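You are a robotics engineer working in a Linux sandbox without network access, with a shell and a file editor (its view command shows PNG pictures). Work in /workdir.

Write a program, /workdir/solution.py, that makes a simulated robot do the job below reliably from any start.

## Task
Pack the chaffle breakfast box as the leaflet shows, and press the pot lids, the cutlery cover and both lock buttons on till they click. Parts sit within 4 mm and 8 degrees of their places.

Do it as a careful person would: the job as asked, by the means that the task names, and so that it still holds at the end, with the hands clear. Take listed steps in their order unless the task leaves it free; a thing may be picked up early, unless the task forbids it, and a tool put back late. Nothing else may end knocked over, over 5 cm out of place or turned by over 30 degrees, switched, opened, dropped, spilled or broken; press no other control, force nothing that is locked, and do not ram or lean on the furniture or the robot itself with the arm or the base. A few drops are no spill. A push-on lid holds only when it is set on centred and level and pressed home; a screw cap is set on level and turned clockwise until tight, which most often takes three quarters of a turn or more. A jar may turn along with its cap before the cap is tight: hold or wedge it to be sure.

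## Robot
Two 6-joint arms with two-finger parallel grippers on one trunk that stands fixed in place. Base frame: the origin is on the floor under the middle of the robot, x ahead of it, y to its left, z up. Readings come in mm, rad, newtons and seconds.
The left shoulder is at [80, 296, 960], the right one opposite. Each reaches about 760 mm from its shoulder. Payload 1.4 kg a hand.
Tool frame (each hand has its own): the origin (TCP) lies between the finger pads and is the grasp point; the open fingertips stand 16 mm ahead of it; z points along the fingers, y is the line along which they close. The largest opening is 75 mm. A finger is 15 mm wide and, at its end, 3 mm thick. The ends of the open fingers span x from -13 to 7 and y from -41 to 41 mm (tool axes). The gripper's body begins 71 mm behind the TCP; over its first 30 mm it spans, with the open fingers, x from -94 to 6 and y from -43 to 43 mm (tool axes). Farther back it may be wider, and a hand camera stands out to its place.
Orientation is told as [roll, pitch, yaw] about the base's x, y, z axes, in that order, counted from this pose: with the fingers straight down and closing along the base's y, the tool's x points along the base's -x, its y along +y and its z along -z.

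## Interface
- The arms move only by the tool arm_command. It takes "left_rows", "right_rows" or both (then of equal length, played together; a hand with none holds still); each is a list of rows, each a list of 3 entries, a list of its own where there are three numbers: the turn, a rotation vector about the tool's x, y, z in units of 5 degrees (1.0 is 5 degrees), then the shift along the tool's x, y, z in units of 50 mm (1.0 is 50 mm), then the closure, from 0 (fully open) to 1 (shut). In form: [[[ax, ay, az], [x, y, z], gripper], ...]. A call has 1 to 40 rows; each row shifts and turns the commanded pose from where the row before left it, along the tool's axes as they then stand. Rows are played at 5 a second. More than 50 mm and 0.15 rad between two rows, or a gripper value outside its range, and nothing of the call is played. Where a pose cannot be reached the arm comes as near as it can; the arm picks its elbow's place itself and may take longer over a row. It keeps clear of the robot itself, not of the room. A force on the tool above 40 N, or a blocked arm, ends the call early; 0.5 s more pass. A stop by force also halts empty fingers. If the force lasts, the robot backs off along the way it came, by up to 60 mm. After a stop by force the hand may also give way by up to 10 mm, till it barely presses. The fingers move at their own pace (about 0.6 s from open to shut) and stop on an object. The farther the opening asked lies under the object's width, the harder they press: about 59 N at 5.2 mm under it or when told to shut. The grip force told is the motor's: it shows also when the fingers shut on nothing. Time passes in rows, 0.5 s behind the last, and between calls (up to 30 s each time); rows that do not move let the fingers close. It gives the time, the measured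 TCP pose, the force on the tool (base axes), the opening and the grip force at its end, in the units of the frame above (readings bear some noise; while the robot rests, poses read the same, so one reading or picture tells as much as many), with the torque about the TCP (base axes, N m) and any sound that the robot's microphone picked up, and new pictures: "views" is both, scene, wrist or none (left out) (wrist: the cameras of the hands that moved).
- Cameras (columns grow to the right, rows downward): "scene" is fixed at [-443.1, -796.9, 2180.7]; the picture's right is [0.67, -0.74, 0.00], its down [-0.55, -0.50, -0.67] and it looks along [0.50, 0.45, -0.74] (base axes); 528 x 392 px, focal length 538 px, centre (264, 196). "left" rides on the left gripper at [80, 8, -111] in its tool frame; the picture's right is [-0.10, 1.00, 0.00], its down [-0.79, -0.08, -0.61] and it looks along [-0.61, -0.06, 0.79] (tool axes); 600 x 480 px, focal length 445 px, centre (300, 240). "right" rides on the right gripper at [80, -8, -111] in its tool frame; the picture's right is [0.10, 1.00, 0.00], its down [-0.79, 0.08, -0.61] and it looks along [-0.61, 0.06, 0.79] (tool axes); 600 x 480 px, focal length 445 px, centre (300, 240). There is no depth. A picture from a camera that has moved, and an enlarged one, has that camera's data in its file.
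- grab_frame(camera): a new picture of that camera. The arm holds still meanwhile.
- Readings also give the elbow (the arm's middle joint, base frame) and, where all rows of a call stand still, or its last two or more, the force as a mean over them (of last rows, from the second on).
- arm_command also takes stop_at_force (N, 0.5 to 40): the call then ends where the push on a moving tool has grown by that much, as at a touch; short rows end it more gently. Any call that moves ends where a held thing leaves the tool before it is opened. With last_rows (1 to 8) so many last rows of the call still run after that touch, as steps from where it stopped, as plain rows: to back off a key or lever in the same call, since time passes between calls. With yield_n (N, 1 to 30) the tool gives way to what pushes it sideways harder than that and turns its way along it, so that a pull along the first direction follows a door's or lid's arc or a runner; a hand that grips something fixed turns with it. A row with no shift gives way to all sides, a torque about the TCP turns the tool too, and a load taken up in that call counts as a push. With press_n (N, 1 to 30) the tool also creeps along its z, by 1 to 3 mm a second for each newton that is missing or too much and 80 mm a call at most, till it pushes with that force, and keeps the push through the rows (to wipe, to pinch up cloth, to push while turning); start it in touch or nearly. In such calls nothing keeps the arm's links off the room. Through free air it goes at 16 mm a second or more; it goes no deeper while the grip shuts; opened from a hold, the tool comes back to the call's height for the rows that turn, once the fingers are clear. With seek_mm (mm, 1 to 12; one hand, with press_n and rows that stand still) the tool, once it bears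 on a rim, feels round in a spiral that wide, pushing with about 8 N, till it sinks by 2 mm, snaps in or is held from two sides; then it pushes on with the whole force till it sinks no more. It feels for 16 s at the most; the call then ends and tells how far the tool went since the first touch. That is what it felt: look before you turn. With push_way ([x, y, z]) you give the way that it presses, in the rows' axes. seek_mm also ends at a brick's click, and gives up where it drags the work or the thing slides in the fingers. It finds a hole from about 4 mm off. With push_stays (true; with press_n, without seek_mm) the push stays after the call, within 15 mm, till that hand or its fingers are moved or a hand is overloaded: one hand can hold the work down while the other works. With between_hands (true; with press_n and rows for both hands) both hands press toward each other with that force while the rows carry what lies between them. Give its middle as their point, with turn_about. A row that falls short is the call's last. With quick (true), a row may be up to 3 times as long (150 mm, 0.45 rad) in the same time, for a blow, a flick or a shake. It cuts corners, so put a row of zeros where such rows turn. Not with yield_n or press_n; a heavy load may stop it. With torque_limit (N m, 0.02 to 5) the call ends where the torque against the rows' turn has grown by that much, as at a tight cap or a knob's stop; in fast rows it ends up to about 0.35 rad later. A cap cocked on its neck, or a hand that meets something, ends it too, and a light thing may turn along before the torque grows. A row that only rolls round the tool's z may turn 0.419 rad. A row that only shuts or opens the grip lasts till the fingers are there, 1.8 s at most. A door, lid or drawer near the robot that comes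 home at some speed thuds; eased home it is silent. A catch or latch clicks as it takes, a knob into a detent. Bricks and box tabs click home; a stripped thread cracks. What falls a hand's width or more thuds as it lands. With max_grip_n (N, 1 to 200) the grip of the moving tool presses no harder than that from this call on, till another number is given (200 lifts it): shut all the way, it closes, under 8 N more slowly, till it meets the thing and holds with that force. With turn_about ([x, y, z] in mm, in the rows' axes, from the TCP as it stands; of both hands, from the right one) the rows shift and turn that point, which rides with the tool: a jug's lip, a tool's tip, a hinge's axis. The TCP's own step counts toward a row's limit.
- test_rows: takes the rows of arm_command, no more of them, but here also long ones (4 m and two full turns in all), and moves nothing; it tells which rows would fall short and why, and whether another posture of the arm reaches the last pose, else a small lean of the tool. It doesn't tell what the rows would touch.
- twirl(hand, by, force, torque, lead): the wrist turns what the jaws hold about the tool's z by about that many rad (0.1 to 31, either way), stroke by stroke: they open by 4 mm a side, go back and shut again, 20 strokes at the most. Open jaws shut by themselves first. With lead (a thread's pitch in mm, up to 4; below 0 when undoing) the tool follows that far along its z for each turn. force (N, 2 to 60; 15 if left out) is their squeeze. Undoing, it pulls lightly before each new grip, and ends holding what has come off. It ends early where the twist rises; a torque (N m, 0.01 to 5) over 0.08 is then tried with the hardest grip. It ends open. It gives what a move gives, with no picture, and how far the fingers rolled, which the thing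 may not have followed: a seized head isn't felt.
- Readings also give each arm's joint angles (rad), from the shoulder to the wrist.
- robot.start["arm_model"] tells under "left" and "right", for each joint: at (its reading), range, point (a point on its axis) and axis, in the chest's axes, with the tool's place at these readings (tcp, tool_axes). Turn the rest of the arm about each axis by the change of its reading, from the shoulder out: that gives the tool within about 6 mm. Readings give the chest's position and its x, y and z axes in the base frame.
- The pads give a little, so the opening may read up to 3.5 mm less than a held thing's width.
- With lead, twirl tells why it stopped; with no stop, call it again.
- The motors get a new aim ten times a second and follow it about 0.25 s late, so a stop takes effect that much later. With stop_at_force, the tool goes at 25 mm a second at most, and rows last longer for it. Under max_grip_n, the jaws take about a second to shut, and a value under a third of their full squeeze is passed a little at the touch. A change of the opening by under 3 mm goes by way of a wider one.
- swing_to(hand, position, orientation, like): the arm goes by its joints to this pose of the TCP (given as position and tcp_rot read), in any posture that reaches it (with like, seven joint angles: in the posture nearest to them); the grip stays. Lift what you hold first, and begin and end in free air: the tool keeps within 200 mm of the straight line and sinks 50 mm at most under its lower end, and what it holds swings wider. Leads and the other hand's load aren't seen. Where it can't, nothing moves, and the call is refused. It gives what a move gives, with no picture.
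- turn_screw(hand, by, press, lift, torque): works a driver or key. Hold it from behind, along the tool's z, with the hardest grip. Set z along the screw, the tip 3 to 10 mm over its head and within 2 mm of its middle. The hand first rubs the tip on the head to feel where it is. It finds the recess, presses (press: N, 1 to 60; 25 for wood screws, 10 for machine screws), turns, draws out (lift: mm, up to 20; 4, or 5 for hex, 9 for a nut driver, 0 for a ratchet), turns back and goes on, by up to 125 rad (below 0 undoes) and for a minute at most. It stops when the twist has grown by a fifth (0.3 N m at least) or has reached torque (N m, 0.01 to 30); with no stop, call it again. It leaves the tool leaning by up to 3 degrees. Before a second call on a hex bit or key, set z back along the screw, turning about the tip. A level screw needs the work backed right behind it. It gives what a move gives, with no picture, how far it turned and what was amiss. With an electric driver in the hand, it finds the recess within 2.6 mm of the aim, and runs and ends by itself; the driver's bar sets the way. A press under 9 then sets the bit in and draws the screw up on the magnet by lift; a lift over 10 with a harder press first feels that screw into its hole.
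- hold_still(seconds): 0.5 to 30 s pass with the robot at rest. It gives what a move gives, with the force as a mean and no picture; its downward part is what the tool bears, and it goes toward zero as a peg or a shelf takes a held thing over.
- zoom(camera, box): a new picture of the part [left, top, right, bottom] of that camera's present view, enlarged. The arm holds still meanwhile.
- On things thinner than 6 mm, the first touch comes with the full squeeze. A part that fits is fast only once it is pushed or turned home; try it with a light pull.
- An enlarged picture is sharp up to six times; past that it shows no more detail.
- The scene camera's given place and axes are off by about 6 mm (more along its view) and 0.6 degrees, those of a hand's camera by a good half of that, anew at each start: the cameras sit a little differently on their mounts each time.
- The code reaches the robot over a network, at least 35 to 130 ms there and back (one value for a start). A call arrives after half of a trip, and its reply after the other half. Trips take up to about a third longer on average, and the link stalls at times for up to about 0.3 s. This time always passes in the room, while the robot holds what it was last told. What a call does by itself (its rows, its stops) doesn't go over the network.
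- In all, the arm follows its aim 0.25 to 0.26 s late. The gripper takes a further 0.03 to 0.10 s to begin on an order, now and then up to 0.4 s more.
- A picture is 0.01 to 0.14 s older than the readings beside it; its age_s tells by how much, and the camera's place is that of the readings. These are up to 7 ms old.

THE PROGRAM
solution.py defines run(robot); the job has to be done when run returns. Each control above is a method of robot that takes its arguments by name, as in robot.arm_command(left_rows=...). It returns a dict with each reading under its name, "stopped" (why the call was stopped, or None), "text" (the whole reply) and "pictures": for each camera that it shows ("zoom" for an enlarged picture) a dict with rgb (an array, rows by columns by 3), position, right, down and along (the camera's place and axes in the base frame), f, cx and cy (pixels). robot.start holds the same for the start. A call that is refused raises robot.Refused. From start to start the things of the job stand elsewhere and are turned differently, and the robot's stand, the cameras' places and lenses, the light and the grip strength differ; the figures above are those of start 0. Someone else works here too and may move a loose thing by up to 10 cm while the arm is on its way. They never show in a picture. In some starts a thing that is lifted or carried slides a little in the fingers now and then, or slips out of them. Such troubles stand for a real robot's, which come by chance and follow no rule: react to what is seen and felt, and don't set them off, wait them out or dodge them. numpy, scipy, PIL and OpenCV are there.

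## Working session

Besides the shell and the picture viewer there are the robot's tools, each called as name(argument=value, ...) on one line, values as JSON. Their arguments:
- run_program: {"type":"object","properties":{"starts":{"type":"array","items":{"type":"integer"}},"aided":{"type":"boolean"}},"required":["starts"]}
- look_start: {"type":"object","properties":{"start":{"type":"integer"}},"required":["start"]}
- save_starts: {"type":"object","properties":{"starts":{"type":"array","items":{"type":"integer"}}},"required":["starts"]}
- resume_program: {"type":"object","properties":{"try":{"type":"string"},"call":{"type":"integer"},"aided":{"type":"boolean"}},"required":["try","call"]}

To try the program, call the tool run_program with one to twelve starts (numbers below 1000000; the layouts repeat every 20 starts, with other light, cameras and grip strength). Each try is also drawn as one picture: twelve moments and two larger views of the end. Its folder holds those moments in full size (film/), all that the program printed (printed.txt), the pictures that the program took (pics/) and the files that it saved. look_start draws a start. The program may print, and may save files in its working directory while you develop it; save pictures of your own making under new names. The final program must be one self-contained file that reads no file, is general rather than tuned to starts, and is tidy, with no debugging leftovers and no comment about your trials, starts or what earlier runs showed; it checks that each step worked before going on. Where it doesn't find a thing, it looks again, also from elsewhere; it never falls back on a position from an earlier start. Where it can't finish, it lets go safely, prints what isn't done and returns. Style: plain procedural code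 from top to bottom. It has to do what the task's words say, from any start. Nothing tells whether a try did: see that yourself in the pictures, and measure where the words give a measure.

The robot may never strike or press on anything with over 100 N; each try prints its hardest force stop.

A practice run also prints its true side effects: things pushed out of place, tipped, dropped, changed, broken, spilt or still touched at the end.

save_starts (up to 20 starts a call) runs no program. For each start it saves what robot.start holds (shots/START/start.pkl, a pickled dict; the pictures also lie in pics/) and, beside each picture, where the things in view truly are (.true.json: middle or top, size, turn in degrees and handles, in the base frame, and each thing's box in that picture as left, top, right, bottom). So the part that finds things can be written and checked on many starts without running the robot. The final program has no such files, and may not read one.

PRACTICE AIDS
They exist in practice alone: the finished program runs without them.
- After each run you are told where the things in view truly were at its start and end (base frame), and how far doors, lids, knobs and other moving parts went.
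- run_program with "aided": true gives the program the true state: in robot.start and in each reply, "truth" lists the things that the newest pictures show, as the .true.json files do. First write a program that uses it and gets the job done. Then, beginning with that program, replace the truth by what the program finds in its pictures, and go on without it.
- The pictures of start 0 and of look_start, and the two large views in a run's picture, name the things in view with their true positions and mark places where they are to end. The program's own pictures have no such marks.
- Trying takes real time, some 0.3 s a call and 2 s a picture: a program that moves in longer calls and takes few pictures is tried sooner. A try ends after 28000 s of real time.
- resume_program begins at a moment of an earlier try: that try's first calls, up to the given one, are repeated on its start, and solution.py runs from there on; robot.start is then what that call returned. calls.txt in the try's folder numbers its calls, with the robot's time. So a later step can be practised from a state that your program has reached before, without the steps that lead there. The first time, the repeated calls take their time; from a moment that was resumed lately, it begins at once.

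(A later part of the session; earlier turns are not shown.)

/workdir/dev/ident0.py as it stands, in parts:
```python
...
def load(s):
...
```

run_program(starts=[201,204,205,206,210,212,218,219])

```text
start 201: the program ran to its end; ended at 1254 s after 952 calls; force stops 0; side effects: none; picture: runs/040_start201/film.png
truly, at the start (base frame, mm): breakfast box middle [579.0, 3.0, 778.0], turned -91.0 degrees; long divider middle [660.0, 260.0, 775.0], turned -90.0 degrees; short divider middle [628.0, 260.0, 775.0], turned -90.0 degrees; short divider middle [596.0, 260.0, 775.0], turned -90.0 degrees; ice pack middle [743.0, 340.0, 766.0], turned -177.0 degrees; chaffle half middle [758.0, 228.0, 763.0], turned 85.0 degrees; chaffle half middle [547.0, 210.0, 763.0], turned 82.0 degrees; chaffle half middle [328.0, 200.0, 763.0], turned -65.0 degrees; sausage link middle [332.0, 74.0, 750.0], turned -87.0 degrees; sausage link middle [604.0, 529.0, 750.0], turned -179.0 degrees; syrup pot middle [387.0, 93.0, 759.0], turned -135.0 degrees; cream cheese pot middle [340.0, -95.0, 759.0], turned -96.0 degrees; breakfast box lid middle [591.0, -303.0, 748.0], turned -90.0 degrees; travel fork middle [384.0, -381.0, 744.0], turned -89.0 degrees; travel spoon middle [339.0, -430.0, 744.0], turned 87.0 degrees; pot lid middle [443.0, -3.0, 745.0], turned -69.0 degrees
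truly, at the end (base frame, mm): breakfast box middle [446.0, 10.0, 778.0], turned -91.0 degrees; breakfast box lid middle [447.0, 10.0, 810.0], turned -91.0 degrees; travel fork middle [457.0, 10.0, 811.0], turned -90.0 degrees; travel spoon middle [433.0, 10.0, 811.0], turned -89.0 degrees; cutlery cover middle [447.0, 10.0, 816.0], turned -91.0 degrees; lock button middle [443.0, -113.0, 815.0], turned -10.0 degrees; lock button middle [449.0, 133.0, 815.0], turned -111.0 degrees; sausage board middle [405.0, 392.0, 744.0], turned -72.0 degrees; toast rack middle [448.0, 240.0, 751.0], turned -90.0 degrees; divider stand middle [601.0, 256.0, 752.0], turned -61.0 degrees
trying again at 130 s, because the cheese pot is not where it was
trying again at 818 s, because the cheese pot is not where it was
trying again at 888 s, because the cheese pot sits askew
packed: long divider 0.6 mm/0 deg, short divider 3.7 mm/0 deg, short divider 0.8 mm/1 deg, lid 0.1 mm/0 deg, ice pack 2.3 mm/0 deg, cover clicked, cheese pot 0.4 mm/0 deg, syrup pot 1.4 mm/1 deg, fork 2.2 mm/1 deg, pot lid clicked, pot lid clicked, button clicked, button clicked, chaffle 1.3 mm/0 deg, chaffle 1.4 mm/1 deg, chaffle 1.8 mm/0 deg, chaffle 1.2 mm/1 deg, sausage 0.9 mm/1 deg, sausage 1.9 mm/0 deg, spoon 2.4 mm/2 deg
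the job is done

start 204: the program ran to its end; ended at 1265 s after 964 calls; force stops 0; side effects: none; picture: runs/040_start204/film.png
truly, at the start (base frame, mm): breakfast box middle [558.0, 10.0, 778.0], turned -90.0 degrees; long divider middle [660.0, 260.0, 775.0], turned -90.0 degrees; short divider middle [628.0, 260.0, 775.0], turned -90.0 degrees; short divider middle [596.0, 260.0, 775.0], turned -90.0 degrees; ice pack middle [808.0, 367.0, 766.0], turned -125.0 degrees; chaffle half middle [395.0, 144.0, 768.0], turned 68.0 degrees; chaffle half middle [524.0, 374.0, 763.0], turned 72.0 degrees; chaffle half middle [751.0, 248.0, 763.0], turned -61.0 degrees; chaffle half middle [492.0, 500.0, 763.0], turned 20.0 degrees; sausage link middle [341.0, 378.0, 750.0], turned 39.0 degrees; sausage link middle [628.0, 472.0, 750.0], turned 172.0 degrees; syrup pot middle [343.0, 257.0, 759.0], turned -134.0 degrees; cream cheese pot middle [325.0, -85.0, 759.0], turned -162.0 degrees; breakfast box lid middle [598.0, -300.0, 748.0], turned -90.0 degrees; travel fork middle [399.0, -410.0, 744.0], turned -170.0 degrees; travel spoon middle [348.0, -263.0, 744.0], turned -80.0 degrees
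truly, at the end (base frame, mm): breakfast box middle [450.0, -7.0, 778.0], turned -87.0 degrees; breakfast box lid middle [451.0, -6.0, 810.0], turned -87.0 degrees; travel fork middle [463.0, -4.0, 811.0], turned -88.0 degrees; travel spoon middle [439.0, -6.0, 811.0], turned -87.0 degrees; cutlery cover middle [451.0, -6.0, 816.0], turned -87.0 degrees; lock button middle [444.0, 116.0, 815.0], turned 121.0 degrees; lock button middle [457.0, -130.0, 815.0], turned -165.0 degrees; sausage board middle [438.0, 395.0, 744.0], turned -90.0 degrees; toast rack middle [455.0, 223.0, 751.0], turned -87.0 degrees; divider stand middle [609.0, 255.0, 752.0], turned -64.0 degrees
trying again at 512 s, because the left arm stopped: stopped in row 3 (left hand): the held thing left the tool; the commanded pose is now the measured one
trying again at 718 s, because the chaffle is not where it was
trying again at 1104 s, because the button is not where it was
packed: long divider 1.4 mm/0 deg, short divider 1.0 mm/1 deg, short divider 1.4 mm/1 deg, lid 0.1 mm/0 deg, ice pack 2.2 mm/1 deg, cover clicked, cheese pot 0.7 mm/0 deg, syrup pot 1.3 mm/0 deg, fork 1.3 mm/0 deg, pot lid clicked, pot lid clicked, button clicked, button clicked, chaffle 1.8 mm/0 deg, chaffle 1.6 mm/0 deg, chaffle 1.5 mm/0 deg, chaffle 2.0 mm/1 deg, sausage 1.8 mm/0 deg, sausage 0.7 mm/0 deg, spoon 0.7 mm/0 deg
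the job is done

start 205: the program ran to its end; ended at 1188 s after 891 calls; force stops 0; side effects: none; picture: runs/040_start205/film.png
truly, at the start (base frame, mm): breakfast box middle [584.0, -93.0, 778.0], turned -84.0 degrees; long divider middle [708.0, 158.0, 775.0], turned -91.0 degrees; short divider middle [676.0, 158.0, 775.0], turned -91.0 degrees; short divider middle [644.0, 159.0, 775.0], turned -91.0 degrees; ice pack middle [606.0, 343.0, 766.0], turned 87.0 degrees; chaffle half middle [317.0, 174.0, 763.0], turned -92.0 degrees; chaffle half middle [579.0, 121.0, 763.0], turned 120.0 degrees; chaffle half middle [422.0, 209.0, 749.0], turned -29.0 degrees; chaffle half middle [534.0, 355.0, 763.0], turned 128.0 degrees; sausage link middle [690.0, 373.0, 750.0], turned -33.0 degrees; sausage link middle [340.0, 320.0, 750.0], turned 34.0 degrees; syrup pot middle [400.0, -28.0, 759.0], turned 178.0 degrees; cream cheese pot middle [401.0, -87.0, 759.0], turned 97.0 degrees; breakfast box lid middle [595.0, -403.0, 748.0], turned -89.0 degrees; travel fork middle [394.0, -466.0, 744.0], turned -83.0 degrees; travel spoon middle [333.0, -470.0, 744.0], turned 103.0 degrees
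truly, at the end (base frame, mm): breakfast box middle [421.0, -80.0, 778.0], turned -86.0 degrees; breakfast box lid middle [422.0, -81.0, 810.0], turned -86.0 degrees; travel fork middle [434.0, -80.0, 811.0], turned -86.0 degrees; travel spoon middle [410.0, -83.0, 811.0], turned -86.0 degrees; cutlery cover middle [422.0, -81.0, 816.0], turned -86.0 degrees; lock button middle [431.0, -203.0, 815.0], turned 4.0 degrees; lock button middle [412.0, 42.0, 815.0], turned -163.0 degrees; sausage board middle [438.0, 295.0, 744.0], turned -90.0 degrees; linen caddy middle [553.0, 660.0, 771.0], turned -90.0 degrees; toast rack middle [441.0, 123.0, 751.0], turned -94.0 degrees
trying again at 1014 s, because the button is not where it was
packed: long divider 0.3 mm/0 deg, short divider 1.1 mm/0 deg, short divider 1.5 mm/0 deg, lid 0.3 mm/0 deg, ice pack 3.2 mm/0 deg, cover clicked, cheese pot 0.4 mm/0 deg, syrup pot 0.6 mm/0 deg, fork 0.6 mm/0 deg, pot lid clicked, pot lid clicked, button clicked, button clicked, chaffle 2.3 mm/0 deg, chaffle 1.7 mm/1 deg, chaffle 1.9 mm/0 deg, chaffle 1.9 mm/0 deg, sausage 2.3 mm/0 deg, sausage 2.1 mm/0 deg, spoon 1.7 mm/0 deg
the job is done

start 206: the program ran to its end; ended at 1462 s after 1032 calls; force stops 0; side effects: none; picture: runs/040_start206/film.png
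truly, at the start (base frame, mm): breakfast box middle [578.0, 0.0, 778.0], turned -85.0 degrees; long divider middle [670.0, 250.0, 775.0], turned -84.0 degrees; short divider middle [638.0, 247.0, 775.0], turned -84.0 degrees; short divider middle [607.0, 243.0, 775.0], turned -84.0 degrees; ice pack middle [601.0, 481.0, 766.0], turned -43.0 degrees; chaffle half middle [357.0, 311.0, 763.0], turned 7.0 degrees; chaffle half middle [392.0, 152.0, 763.0], turned 178.0 degrees; chaffle half middle [778.0, 140.0, 763.0], turned 77.0 degrees; chaffle half middle [523.0, 460.0, 763.0], turned 105.0 degrees; sausage link middle [695.0, 397.0, 750.0], turned -13.0 degrees; sausage link middle [529.0, 351.0, 750.0], turned -52.0 degrees; syrup pot middle [423.0, 74.0, 759.0], turned 50.0 degrees; cream cheese pot middle [352.0, 4.0, 759.0], turned -95.0 degrees; breakfast box lid middle [598.0, -300.0, 748.0], turned -90.0 degrees; travel fork middle [312.0, -379.0, 744.0], turned -85.0 degrees; travel spoon middle [379.0, -323.0, 744.0], turned -99.0 degrees
truly, at the end (base frame, mm): breakfast box middle [432.0, -10.0, 778.0], turned -86.0 degrees; breakfast box lid middle [432.0, -12.0, 810.0], turned -86.0 degrees; travel fork middle [443.0, -11.0, 811.0], turned -85.0 degrees; travel spoon middle [420.0, -12.0, 811.0], turned -85.0 degrees; cutlery cover middle [432.0, -12.0, 816.0], turned -85.0 degrees; lock button middle [442.0, -133.0, 815.0], turned 73.0 degrees; lock button middle [422.0, 112.0, 815.0], turned 64.0 degrees; sausage board middle [438.0, 395.0, 744.0], turned -90.0 degrees; toast rack middle [448.0, 240.0, 751.0], turned -90.0 degrees; divider stand middle [602.0, 237.0, 752.0], turned -65.0 degrees
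trying again at 228 s, because something is in the way of the button
trying again at 978 s, because the cheese pot is not where it was
trying again at 1013 s, because the cheese pot is not where it was
trying again at 1039 s, because the cheese pot is not where it was
trying again at 1163 s, because the pot lid is not where it was
packed: long divider 1.7 mm/0 deg, short divider 0.8 mm/0 deg, short divider 0.9 mm/0 deg, lid 0.1 mm/0 deg, ice pack 3.4 mm/0 deg, cover clicked, cheese pot 0.7 mm/0 deg, syrup pot 1.0 mm/0 deg, fork 0.8 mm/0 deg, pot lid clicked, pot lid clicked, button clicked, button clicked, chaffle 1.9 mm/1 deg, chaffle 1.7 mm/0 deg, chaffle 1.7 mm/0 deg, chaffle 1.3 mm/0 deg, sausage 0.5 mm/1 deg, sausage 1.2 mm/0 deg, spoon 0.6 mm/0 deg
the job is done

start 210: the program ran to its end; ended at 1143 s after 859 calls; force stops 0; side effects: none; picture: runs/040_start210/film.png
truly, at the start (base frame, mm): breakfast box middle [573.0, -96.0, 778.0], turned -95.0 degrees; long divider middle [636.0, 196.0, 775.0], turned -102.0 degrees; short divider middle [605.0, 203.0, 775.0], turned -102.0 degrees; short divider middle [573.0, 210.0, 775.0], turned -102.0 degrees; ice pack middle [784.0, 276.0, 766.0], turned -152.0 degrees; chaffle half middle [348.0, 134.0, 767.0], turned -156.0 degrees; chaffle half middle [438.0, 141.0, 770.0], turned -99.0 degrees; chaffle half middle [414.0, 327.0, 772.0], turned -13.0 degrees; chaffle half middle [719.0, 86.0, 763.0], turned 131.0 degrees; sausage link middle [324.0, 290.0, 750.0], turned 24.0 degrees; sausage link middle [533.0, 365.0, 750.0], turned -53.0 degrees; syrup pot middle [433.0, -158.0, 759.0], turned -164.0 degrees; cream cheese pot middle [391.0, -28.0, 759.0], turned -173.0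 degrees; breakfast box lid middle [598.0, -400.0, 748.0], turned -90.0 degrees; travel fork middle [396.0, -478.0, 744.0], turned -89.0 degrees; travel spoon middle [353.0, -450.0, 744.0], turned -90.0 degrees
truly, at the end (base frame, mm): breakfast box middle [415.0, -77.0, 778.0], turned -95.0 degrees; breakfast box lid middle [416.0, -77.0, 810.0], turned -95.0 degrees; travel fork middle [428.0, -78.0, 811.0], turned -96.0 degrees; travel spoon middle [404.0, -76.0, 811.0], turned -95.0 degrees; cutlery cover middle [416.0, -77.0, 816.0], turned -96.0 degrees; lock button middle [427.0, 46.0, 815.0], turned -150.0 degrees; lock button middle [404.0, -199.0, 815.0], turned 8.0 degrees; sausage board middle [412.0, 291.0, 744.0], turned -107.0 degrees; linen caddy middle [553.0, 660.0, 771.0], turned -90.0 degrees; toast rack middle [453.0, 139.0, 751.0], turned -99.0 degrees; divider stand middle [573.0, 206.0, 752.0], turned -85.0 degrees
packed: long divider 2.4 mm/0 deg, short divider 0.6 mm/1 deg, short divider 1.2 mm/1 deg, lid 0.1 mm/0 deg, ice pack 2.6 mm/1 deg, cover clicked, cheese pot 0.3 mm/0 deg, syrup pot 1.2 mm/0 deg, fork 0.6 mm/0 deg, pot lid clicked, pot lid clicked, button clicked, button clicked, chaffle 1.4 mm/1 deg, chaffle 1.8 mm/0 deg, chaffle 1.8 mm/0 deg, chaffle 1.9 mm/0 deg, sausage 1.9 mm/0 deg, sausage 0.4 mm/1 deg, spoon 0.5 mm/0 deg
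the job is done

start 212: the program ran to its end; ended at 1303 s after 922 calls; force stops 0; side effects: none; picture: runs/040_start212/film.png
truly, at the start (base frame, mm): breakfast box middle [557.0, 116.0, 778.0], turned -87.0 degrees; long divider middle [662.0, 366.0, 775.0], turned -92.0 degrees; short divider middle [630.0, 367.0, 775.0], turned -92.0 degrees; short divider middle [598.0, 368.0, 775.0], turned -92.0 degrees; ice pack middle [801.0, 348.0, 766.0], turned -72.0 degrees; chaffle half middle [356.0, 458.0, 763.0], turned -109.0 degrees; chaffle half middle [328.0, 347.0, 763.0], turned 100.0 degrees; chaffle half middle [427.0, 187.0, 763.0], turned 82.0 degrees; chaffle half middle [550.0, 588.0, 763.0], turned 60.0 degrees; sausage link middle [430.0, 463.0, 759.0], turned -78.0 degrees; sausage link middle [522.0, 473.0, 750.0], turned -141.0 degrees; syrup pot middle [361.0, 220.0, 759.0], turned 162.0 degrees; cream cheese pot middle [399.0, 49.0, 759.0], turned -102.0 degrees; breakfast box lid middle [597.0, -177.0, 748.0], turned -91.0 degrees; travel fork middle [391.0, -279.0, 744.0], turned -90.0 degrees; travel spoon middle [348.0, -251.0, 744.0], turned -85.0 degrees
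truly, at the end (base frame, mm): breakfast box middle [464.0, 165.0, 778.0], turned -88.0 degrees; breakfast box lid middle [465.0, 165.0, 810.0], turned -88.0 degrees; travel fork middle [476.0, 166.0, 811.0], turned -88.0 degrees; travel spoon middle [452.0, 165.0, 811.0], turned -88.0 degrees; cutlery cover middle [465.0, 165.0, 816.0], turned -88.0 degrees; lock button middle [459.0, 288.0, 815.0], turned 48.0 degrees; sausage board middle [438.0, 495.0, 744.0], turned -90.0 degrees; toast rack middle [448.0, 340.0, 751.0], turned -90.0 degrees; divider stand middle [598.0, 375.0, 752.0], turned -119.0 degrees
trying again at 296 s, because the stand came up with the long divider
trying again at 409 s, because the short divider sits askew
trying again at 1035 s, because the lid is not where it was
packed: long divider 1.4 mm/0 deg, short divider 1.0 mm/0 deg, short divider 1.3 mm/1 deg, lid 0.0 mm/0 deg, ice pack 1.8 mm/0 deg, cover clicked, cheese pot 0.8 mm/0 deg, syrup pot 0.9 mm/0 deg, fork 0.4 mm/1 deg, pot lid clicked, pot lid clicked, button clicked, button clicked, chaffle 1.6 mm/0 deg, chaffle 1.6 mm/0 deg, chaffle 1.7 mm/0 deg, chaffle 1.5 mm/0 deg, sausage 2.9 mm/0 deg, sausage 2.7 mm/0 deg, spoon 1.4 mm/0 deg
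the job is done

start 218: the program ran to its end; ended at 1057 s after 830 calls; force stops 0; side effects: none; picture: runs/040_start218/film.png
truly, at the start (base frame, mm): breakfast box middle [541.0, -83.0, 778.0], turned -91.0 degrees; long divider middle [620.0, 165.0, 775.0], turned -86.0 degrees; short divider middle [589.0, 163.0, 775.0], turned -86.0 degrees; short divider middle [557.0, 161.0, 775.0], turned -86.0 degrees; ice pack middle [673.0, 367.0, 766.0], turned 126.0 degrees; chaffle half middle [459.0, 128.0, 769.0], turned -134.0 degrees; chaffle half middle [632.0, 283.0, 763.0], turned 6.0 degrees; chaffle half middle [752.0, 120.0, 763.0], turned 172.0 degrees; chaffle half middle [298.0, 282.0, 763.0], turned 104.0 degrees; sausage link middle [526.0, 353.0, 750.0], turned -117.0 degrees; sausage link middle [387.0, 379.0, 757.0], turned -39.0 degrees; syrup pot middle [353.0, -294.0, 759.0], turned -101.0 degrees; cream cheese pot middle [329.0, -149.0, 759.0], turned 103.0 degrees; breakfast box lid middle [548.0, -400.0, 748.0], turned -90.0 degrees; travel fork middle [345.0, -483.0, 744.0], turned -88.0 degrees; travel spoon middle [295.0, -501.0, 744.0], turned -91.0 degrees
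truly, at the end (base frame, mm): breakfast box middle [418.0, -73.0, 778.0], turned -91.0 degrees; breakfast box lid middle [418.0, -72.0, 810.0], turned -91.0 degrees; travel fork middle [429.0, -72.0, 811.0], turned -91.0 degrees; travel spoon middle [407.0, -70.0, 811.0], turned -91.0 degrees; cutlery cover middle [418.0, -72.0, 816.0], turned -91.0 degrees; lock button middle [419.0, 50.0, 815.0], turned 49.0 degrees; lock button middle [416.0, -196.0, 815.0], turned 105.0 degrees; sausage board middle [402.0, 311.0, 744.0], turned -72.0 degrees; linen caddy middle [503.0, 660.0, 771.0], turned -90.0 degrees; toast rack middle [380.0, 151.0, 751.0], turned -86.0 degrees
packed: long divider 2.8 mm/0 deg, short divider 0.7 mm/0 deg, short divider 1.9 mm/0 deg, lid 0.0 mm/0 deg, ice pack 3.1 mm/1 deg, cover clicked, cheese pot 0.5 mm/0 deg, syrup pot 1.7 mm/0 deg, fork 0.4 mm/0 deg, pot lid clicked, pot lid clicked, button clicked, button clicked, chaffle 1.5 mm/1 deg, chaffle 2.0 mm/0 deg, chaffle 2.1 mm/0 deg, chaffle 2.4 mm/1 deg, sausage 2.3 mm/0 deg, sausage 2.9 mm/0 deg, spoon 1.4 mm/0 deg
the job is done

start 219: the program ran to its end; ended at 1548 s after 1114 calls; force stops 0; side effects: none; picture: runs/040_start219/film.png
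truly, at the start (base frame, mm): breakfast box middle [552.0, -79.0, 778.0], turned -96.0 degrees; long divider middle [755.0, 113.0, 775.0], turned -77.0 degrees; short divider middle [724.0, 106.0, 775.0], turned -77.0 degrees; short divider middle [693.0, 99.0, 775.0], turned -77.0 degrees; ice pack middle [704.0, 275.0, 766.0], turned -130.0 degrees; chaffle half middle [438.0, 410.0, 763.0], turned -7.0 degrees; chaffle half middle [356.0, 198.0, 769.0], turned 42.0 degrees; chaffle half middle [552.0, 195.0, 763.0], turned 108.0 degrees; chaffle half middle [789.0, 364.0, 763.0], turned 115.0 degrees; sausage link middle [364.0, 335.0, 756.0], turned -44.0 degrees; sausage link middle [440.0, 234.0, 759.0], turned 86.0 degrees; syrup pot middle [375.0, -122.0, 759.0], turned 110.0 degrees; cream cheese pot middle [378.0, -15.0, 759.0], turned 81.0 degrees; breakfast box lid middle [590.0, -386.0, 748.0], turned -89.0 degrees; travel fork middle [393.0, -435.0, 744.0], turned -90.0 degrees; travel spoon middle [348.0, -453.0, 744.0], turned -95.0 degrees
truly, at the end (base frame, mm): breakfast box middle [410.0, -44.0, 778.0], turned -98.0 degrees; breakfast box lid middle [410.0, -44.0, 810.0], turned -97.0 degrees; travel fork middle [421.0, -46.0, 811.0], turned -97.0 degrees; travel spoon middle [398.0, -43.0, 811.0], turned -97.0 degrees; cutlery cover middle [410.0, -44.0, 816.0], turned -97.0 degrees; lock button middle [394.0, -166.0, 815.0], turned 64.0 degrees; lock button middle [426.0, 78.0, 815.0], turned -67.0 degrees; sausage board middle [419.0, 277.0, 744.0], turned -93.0 degrees; toast rack middle [448.0, 140.0, 751.0], turned -90.0 degrees; linen caddy middle [553.0, 660.0, 771.0], turned -90.0 degrees
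trying again at 176 s, because the right arm stopped: stopped in row 9 (right hand): the held thing left the tool; the commanded pose is now the measured one
trying again at 194 s, because the syrup pot is not where it was
trying again at 1246 s, because the pot lid is not where it was
trying again at 1325 s, because the lid is not where it was
packed: long divider 1.0 mm/0 deg, short divider 1.7 mm/1 deg, short divider 1.1 mm/0 deg, lid 0.2 mm/0 deg, ice pack 2.4 mm/0 deg, cover clicked, cheese pot 1.2 mm/0 deg, syrup pot 0.5 mm/0 deg, fork 1.1 mm/0 deg, pot lid clicked, pot lid clicked, button clicked, button clicked, chaffle 2.5 mm/0 deg, chaffle 2.3 mm/1 deg, chaffle 2.5 mm/0 deg, chaffle 1.7 mm/1 deg, sausage 2.6 mm/0 deg, sausage 2.2 mm/1 deg, spoon 1.1 mm/0 deg
the job is done
```

```bash
cd /workdir; python3 -c "
from PIL import Image
im=Image.open('runs/040_start212/film.png'); print(im.size)"; ls runs/040_start212/film; cat dev/pm.py
```

```text
(1280, 1000)
00_0s.png
01_44s.png
02_97s.png
03_143s.png
04_209s.png
05_289s.png
06_453s.png
07_622s.png
08_770s.png
09_903s.png
10_1119s.png
11_1303s.png
# pm.py RUN t0 t1 [cols] -> montage of program pictures between sim times
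import sys,os,json,glob,re
from PIL import Image,ImageDraw
run=glob.glob(f'/workdir/runs/*{sys.argv[1]}')[-1]
a,b=float(sys.argv[2]),float(sys.argv[3]); cols=int(sys.argv[4]) if len(sys.argv)>4 else 4
T={int(l.split()[0]):float(l.split()[1]) for l in open(run+'/calls.txt')}; T[0]=0
files=sorted((int(f.split('_')[0]),f) for f in os.listdir(run+'/pics') if not f.endswith('json'))
shots=[float(l.split()[1]) for l in open(run+'/calls.txt') if l.split()[3] in('grab_frame','zoom')]
sel=[(f,n,t) for (n,f),t in zip(files[3:],shots) if a<=t<=b]
w=1400//cols; h=w*4//5
M=Image.new('RGB',(w*cols,h*((len(sel)+cols-1)//cols)))
for k,(f,n,t) in enumerate(sel):
    im=Image.open(run+'/pics/'+f).convert('RGB').resize((w,h)); ImageDraw.Draw(im).text((4,4),f'{f} t={t}',fill=(255,255,0)); M.paste(im,(k%cols*w,k//cols*h))
M.save('/tmp/m.png'); print([s[0] for s in sel])
```

View /workdir/runs/040_start212/film.png

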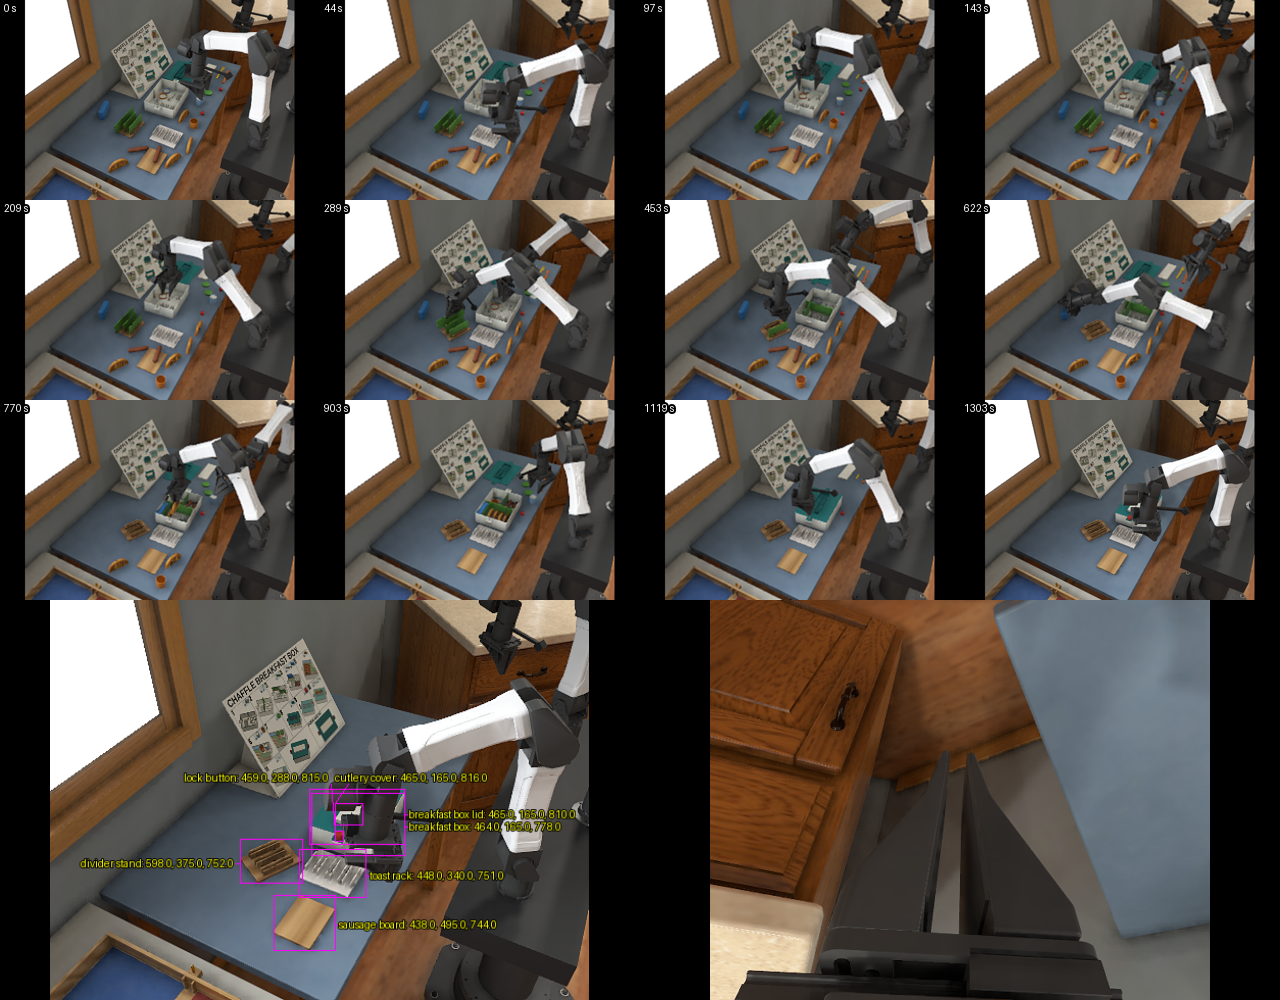

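```bash
cd /workdir; ls runs/040_start212/pics | tail -5; ls runs/040_start212/pics | wc -l; cat runs/040_start212/pics/$(ls runs/040_start212/pics | grep json | tail -1); cat > dev/endpics.py <<'E'
# endpics.py RUNPREFIX -> /tmp/m.png: per start the fullest view into the open box and the last view with buttons
import sys,glob,os,json,numpy as np,cv2
rows=[]
for run in sorted(glob.glob('/workdir/runs/%s*'%sys.argv[1])):
    fs=sorted((int(f.split('_')[0]),f) for f in os.listdir(run+'/pics') if not f.endswith('json'))[3:]
    fs=[f for _,f in fs][-75:]; sc=[]; red=[]
    for f in fs:
        im=cv2.imread(run+'/pics/'+f); h=cv2.cvtColor(cv2.resize(im,(300,240)),cv2.COLOR_BGR2HSV).astype(int)
        green=((h[...,0]>38)&(h[...,0]<68)&(h[...,1]>90)).sum(); gold=((h[...,0]>10)&(h[...,0]<25)&(h[...,1]>130)).sum(); blue=((h[...,0]>98)&(h[...,0]<115)&(h[...,1]>140)).sum()
        sc.append(min(green,5000)*min(gold,1200)*min(blue,300)**.3); red.append((((h[...,0]<4)|(h[...,0]>174))&(h[...,1]>150)).sum())
    pick=[int(np.argmax(sc)),len(fs)-2,len(fs)-1]
    ims=[cv2.resize(cv2.imread(run+'/pics/'+fs[k]),(330,264)) for k in pick]
    for k,i in zip(pick,ims): cv2.putText(i,run[-3:]+' '+fs[k],(3,14),0,.5,(0,255,255),1)
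    rows.append(np.hstack(ims))
if len(rows)%2: rows.append(0*rows[0])
cv2.imwrite('/tmp/m.png',np.vstack([np.hstack(rows[i:i+2]) for i in range(0,len(rows),2)]))
E
python3 dev/endpics.py 040
```

```text
961_left.png
964_right.json
964_right.png
965_left.json
965_left.png
416
{"position": [468.6, 372.8, 861.3], "right": [0.9977, -0.0397, 0.0564], "down": [-0.0579, -0.0367, 0.9976], "along": [-0.0375, -0.9986, -0.0389], "f": 445.2, "cx": 300.0, "cy": 240.0, "age_s": 0.024}
```

View /tmp/m.png

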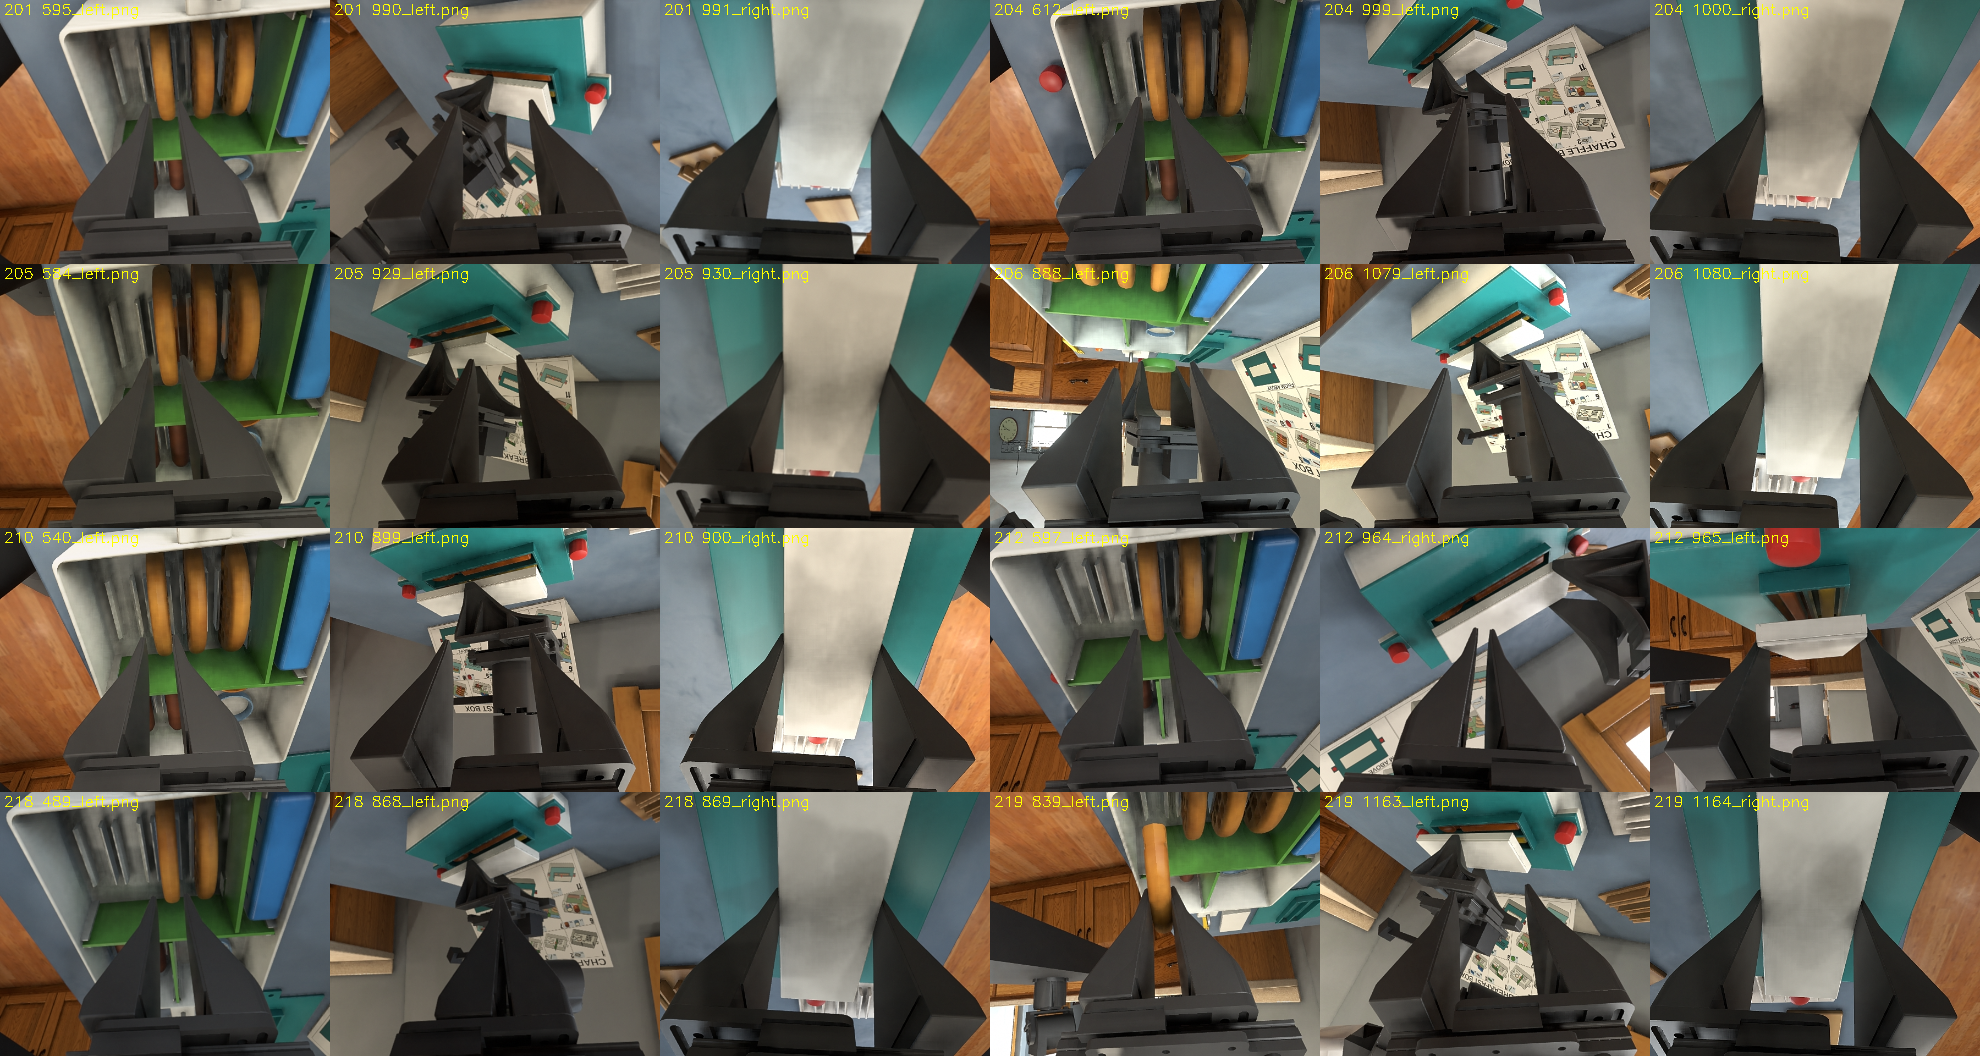

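```bash
cd /workdir; cat > dev/endpics.py <<'E'
# endpics.py RUNPREFIX -> /tmp/m.png: per start the last steep views into the open box
import sys,glob,os,json,numpy as np,cv2
rows=[]
for run in sorted(glob.glob('/workdir/runs/%s*'%sys.argv[1])):
    fs=sorted((int(f.split('_')[0]),f) for f in os.listdir(run+'/pics') if not f.endswith('json'))[3:]
    fs=[f for _,f in fs][-90:]; ok=[]
    for k,f in enumerate(fs):
        J=json.load(open(run+'/pics/'+f[:-3]+'json'))
        im=cv2.imread(run+'/pics/'+f); h=cv2.cvtColor(cv2.resize(im,(300,240)),cv2.COLOR_BGR2HSV).astype(int)[:130,60:240]
        green=((h[...,0]>38)&(h[...,0]<68)&(h[...,1]>90)).sum(); gold=((h[...,0]>12)&(h[...,0]<25)&(h[...,1]>120)).sum()
        if green>500 and gold>250 and J['along'][2]<-0.6 and J['position'][2]>930: ok.append(k)
    pick=(ok or [0])[-2:]; pick=pick*2 if len(pick)<2 else pick
    ims=[cv2.resize(cv2.imread(run+'/pics/'+fs[k])[:360],(480,288)) for k in pick]
    for k,i in zip(pick,ims): cv2.putText(i,run[-3:]+' '+fs[k],(3,14),0,.5,(0,255,255),1)
    rows.append(np.hstack(ims))
if len(rows)%2: rows.append(0*rows[0])
cv2.imwrite('/tmp/m.png',np.vstack([np.hstack(rows[i:i+2]) for i in range(0,len(rows),2)]))
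E
python3 dev/endpics.py 040
```

```text
(no output)
```

View /tmp/m.png

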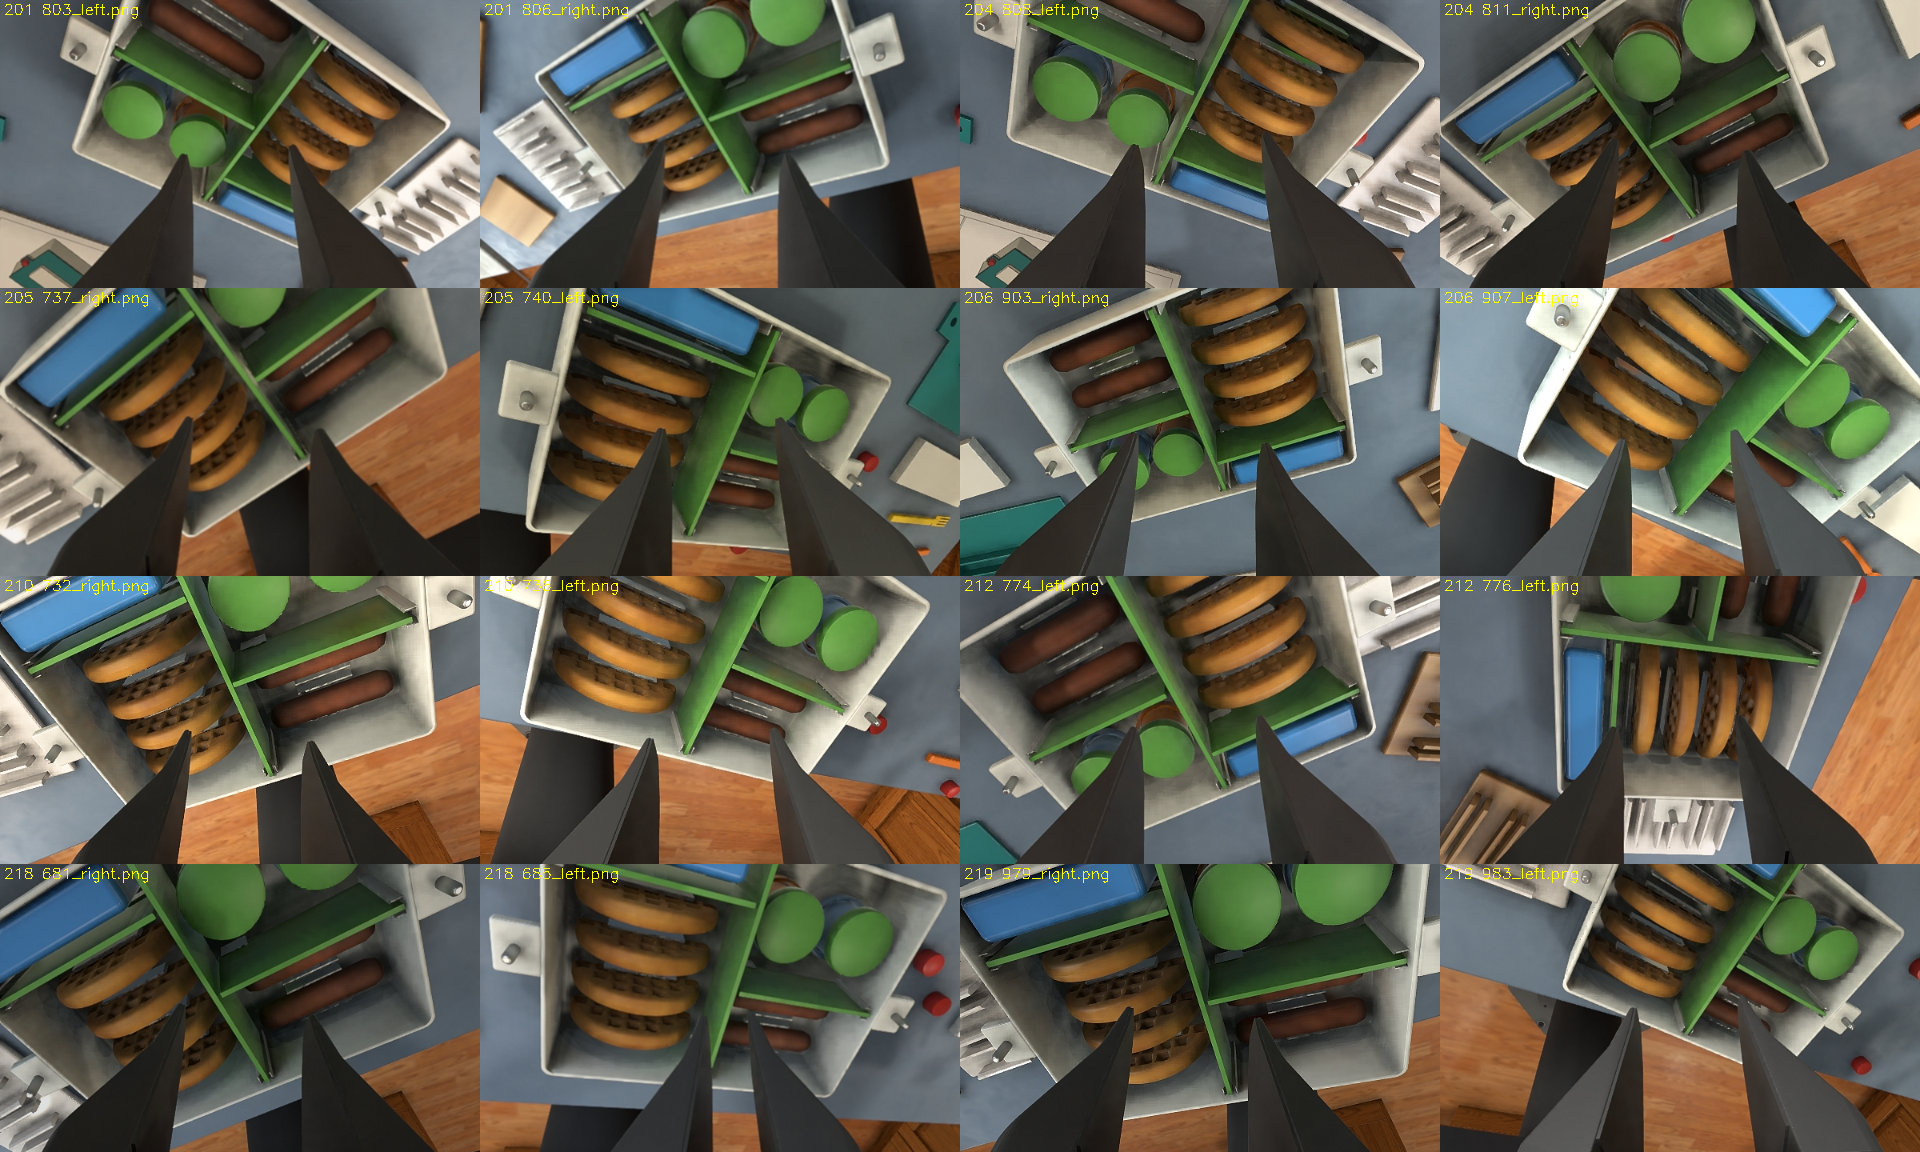

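```bash
cd /workdir; python3 dev/pm.py 040_start206 965 1065 5
```

```text
['741_right.png', '742_left.png', '745_right.png', '747_right.png', '749_right.png', '751_right.png', '753_right.png', '755_right.png', '758_right.png', '760_left.png', '764_right.png', '766_right.png', '768_right.png', '770_right.png', '772_right.png', '774_right.png', '777_left.png', '780_right.png', '782_right.png', '784_right.png', '786_right.png', '788_right.png', '791_right.png', '794_right.png']
```

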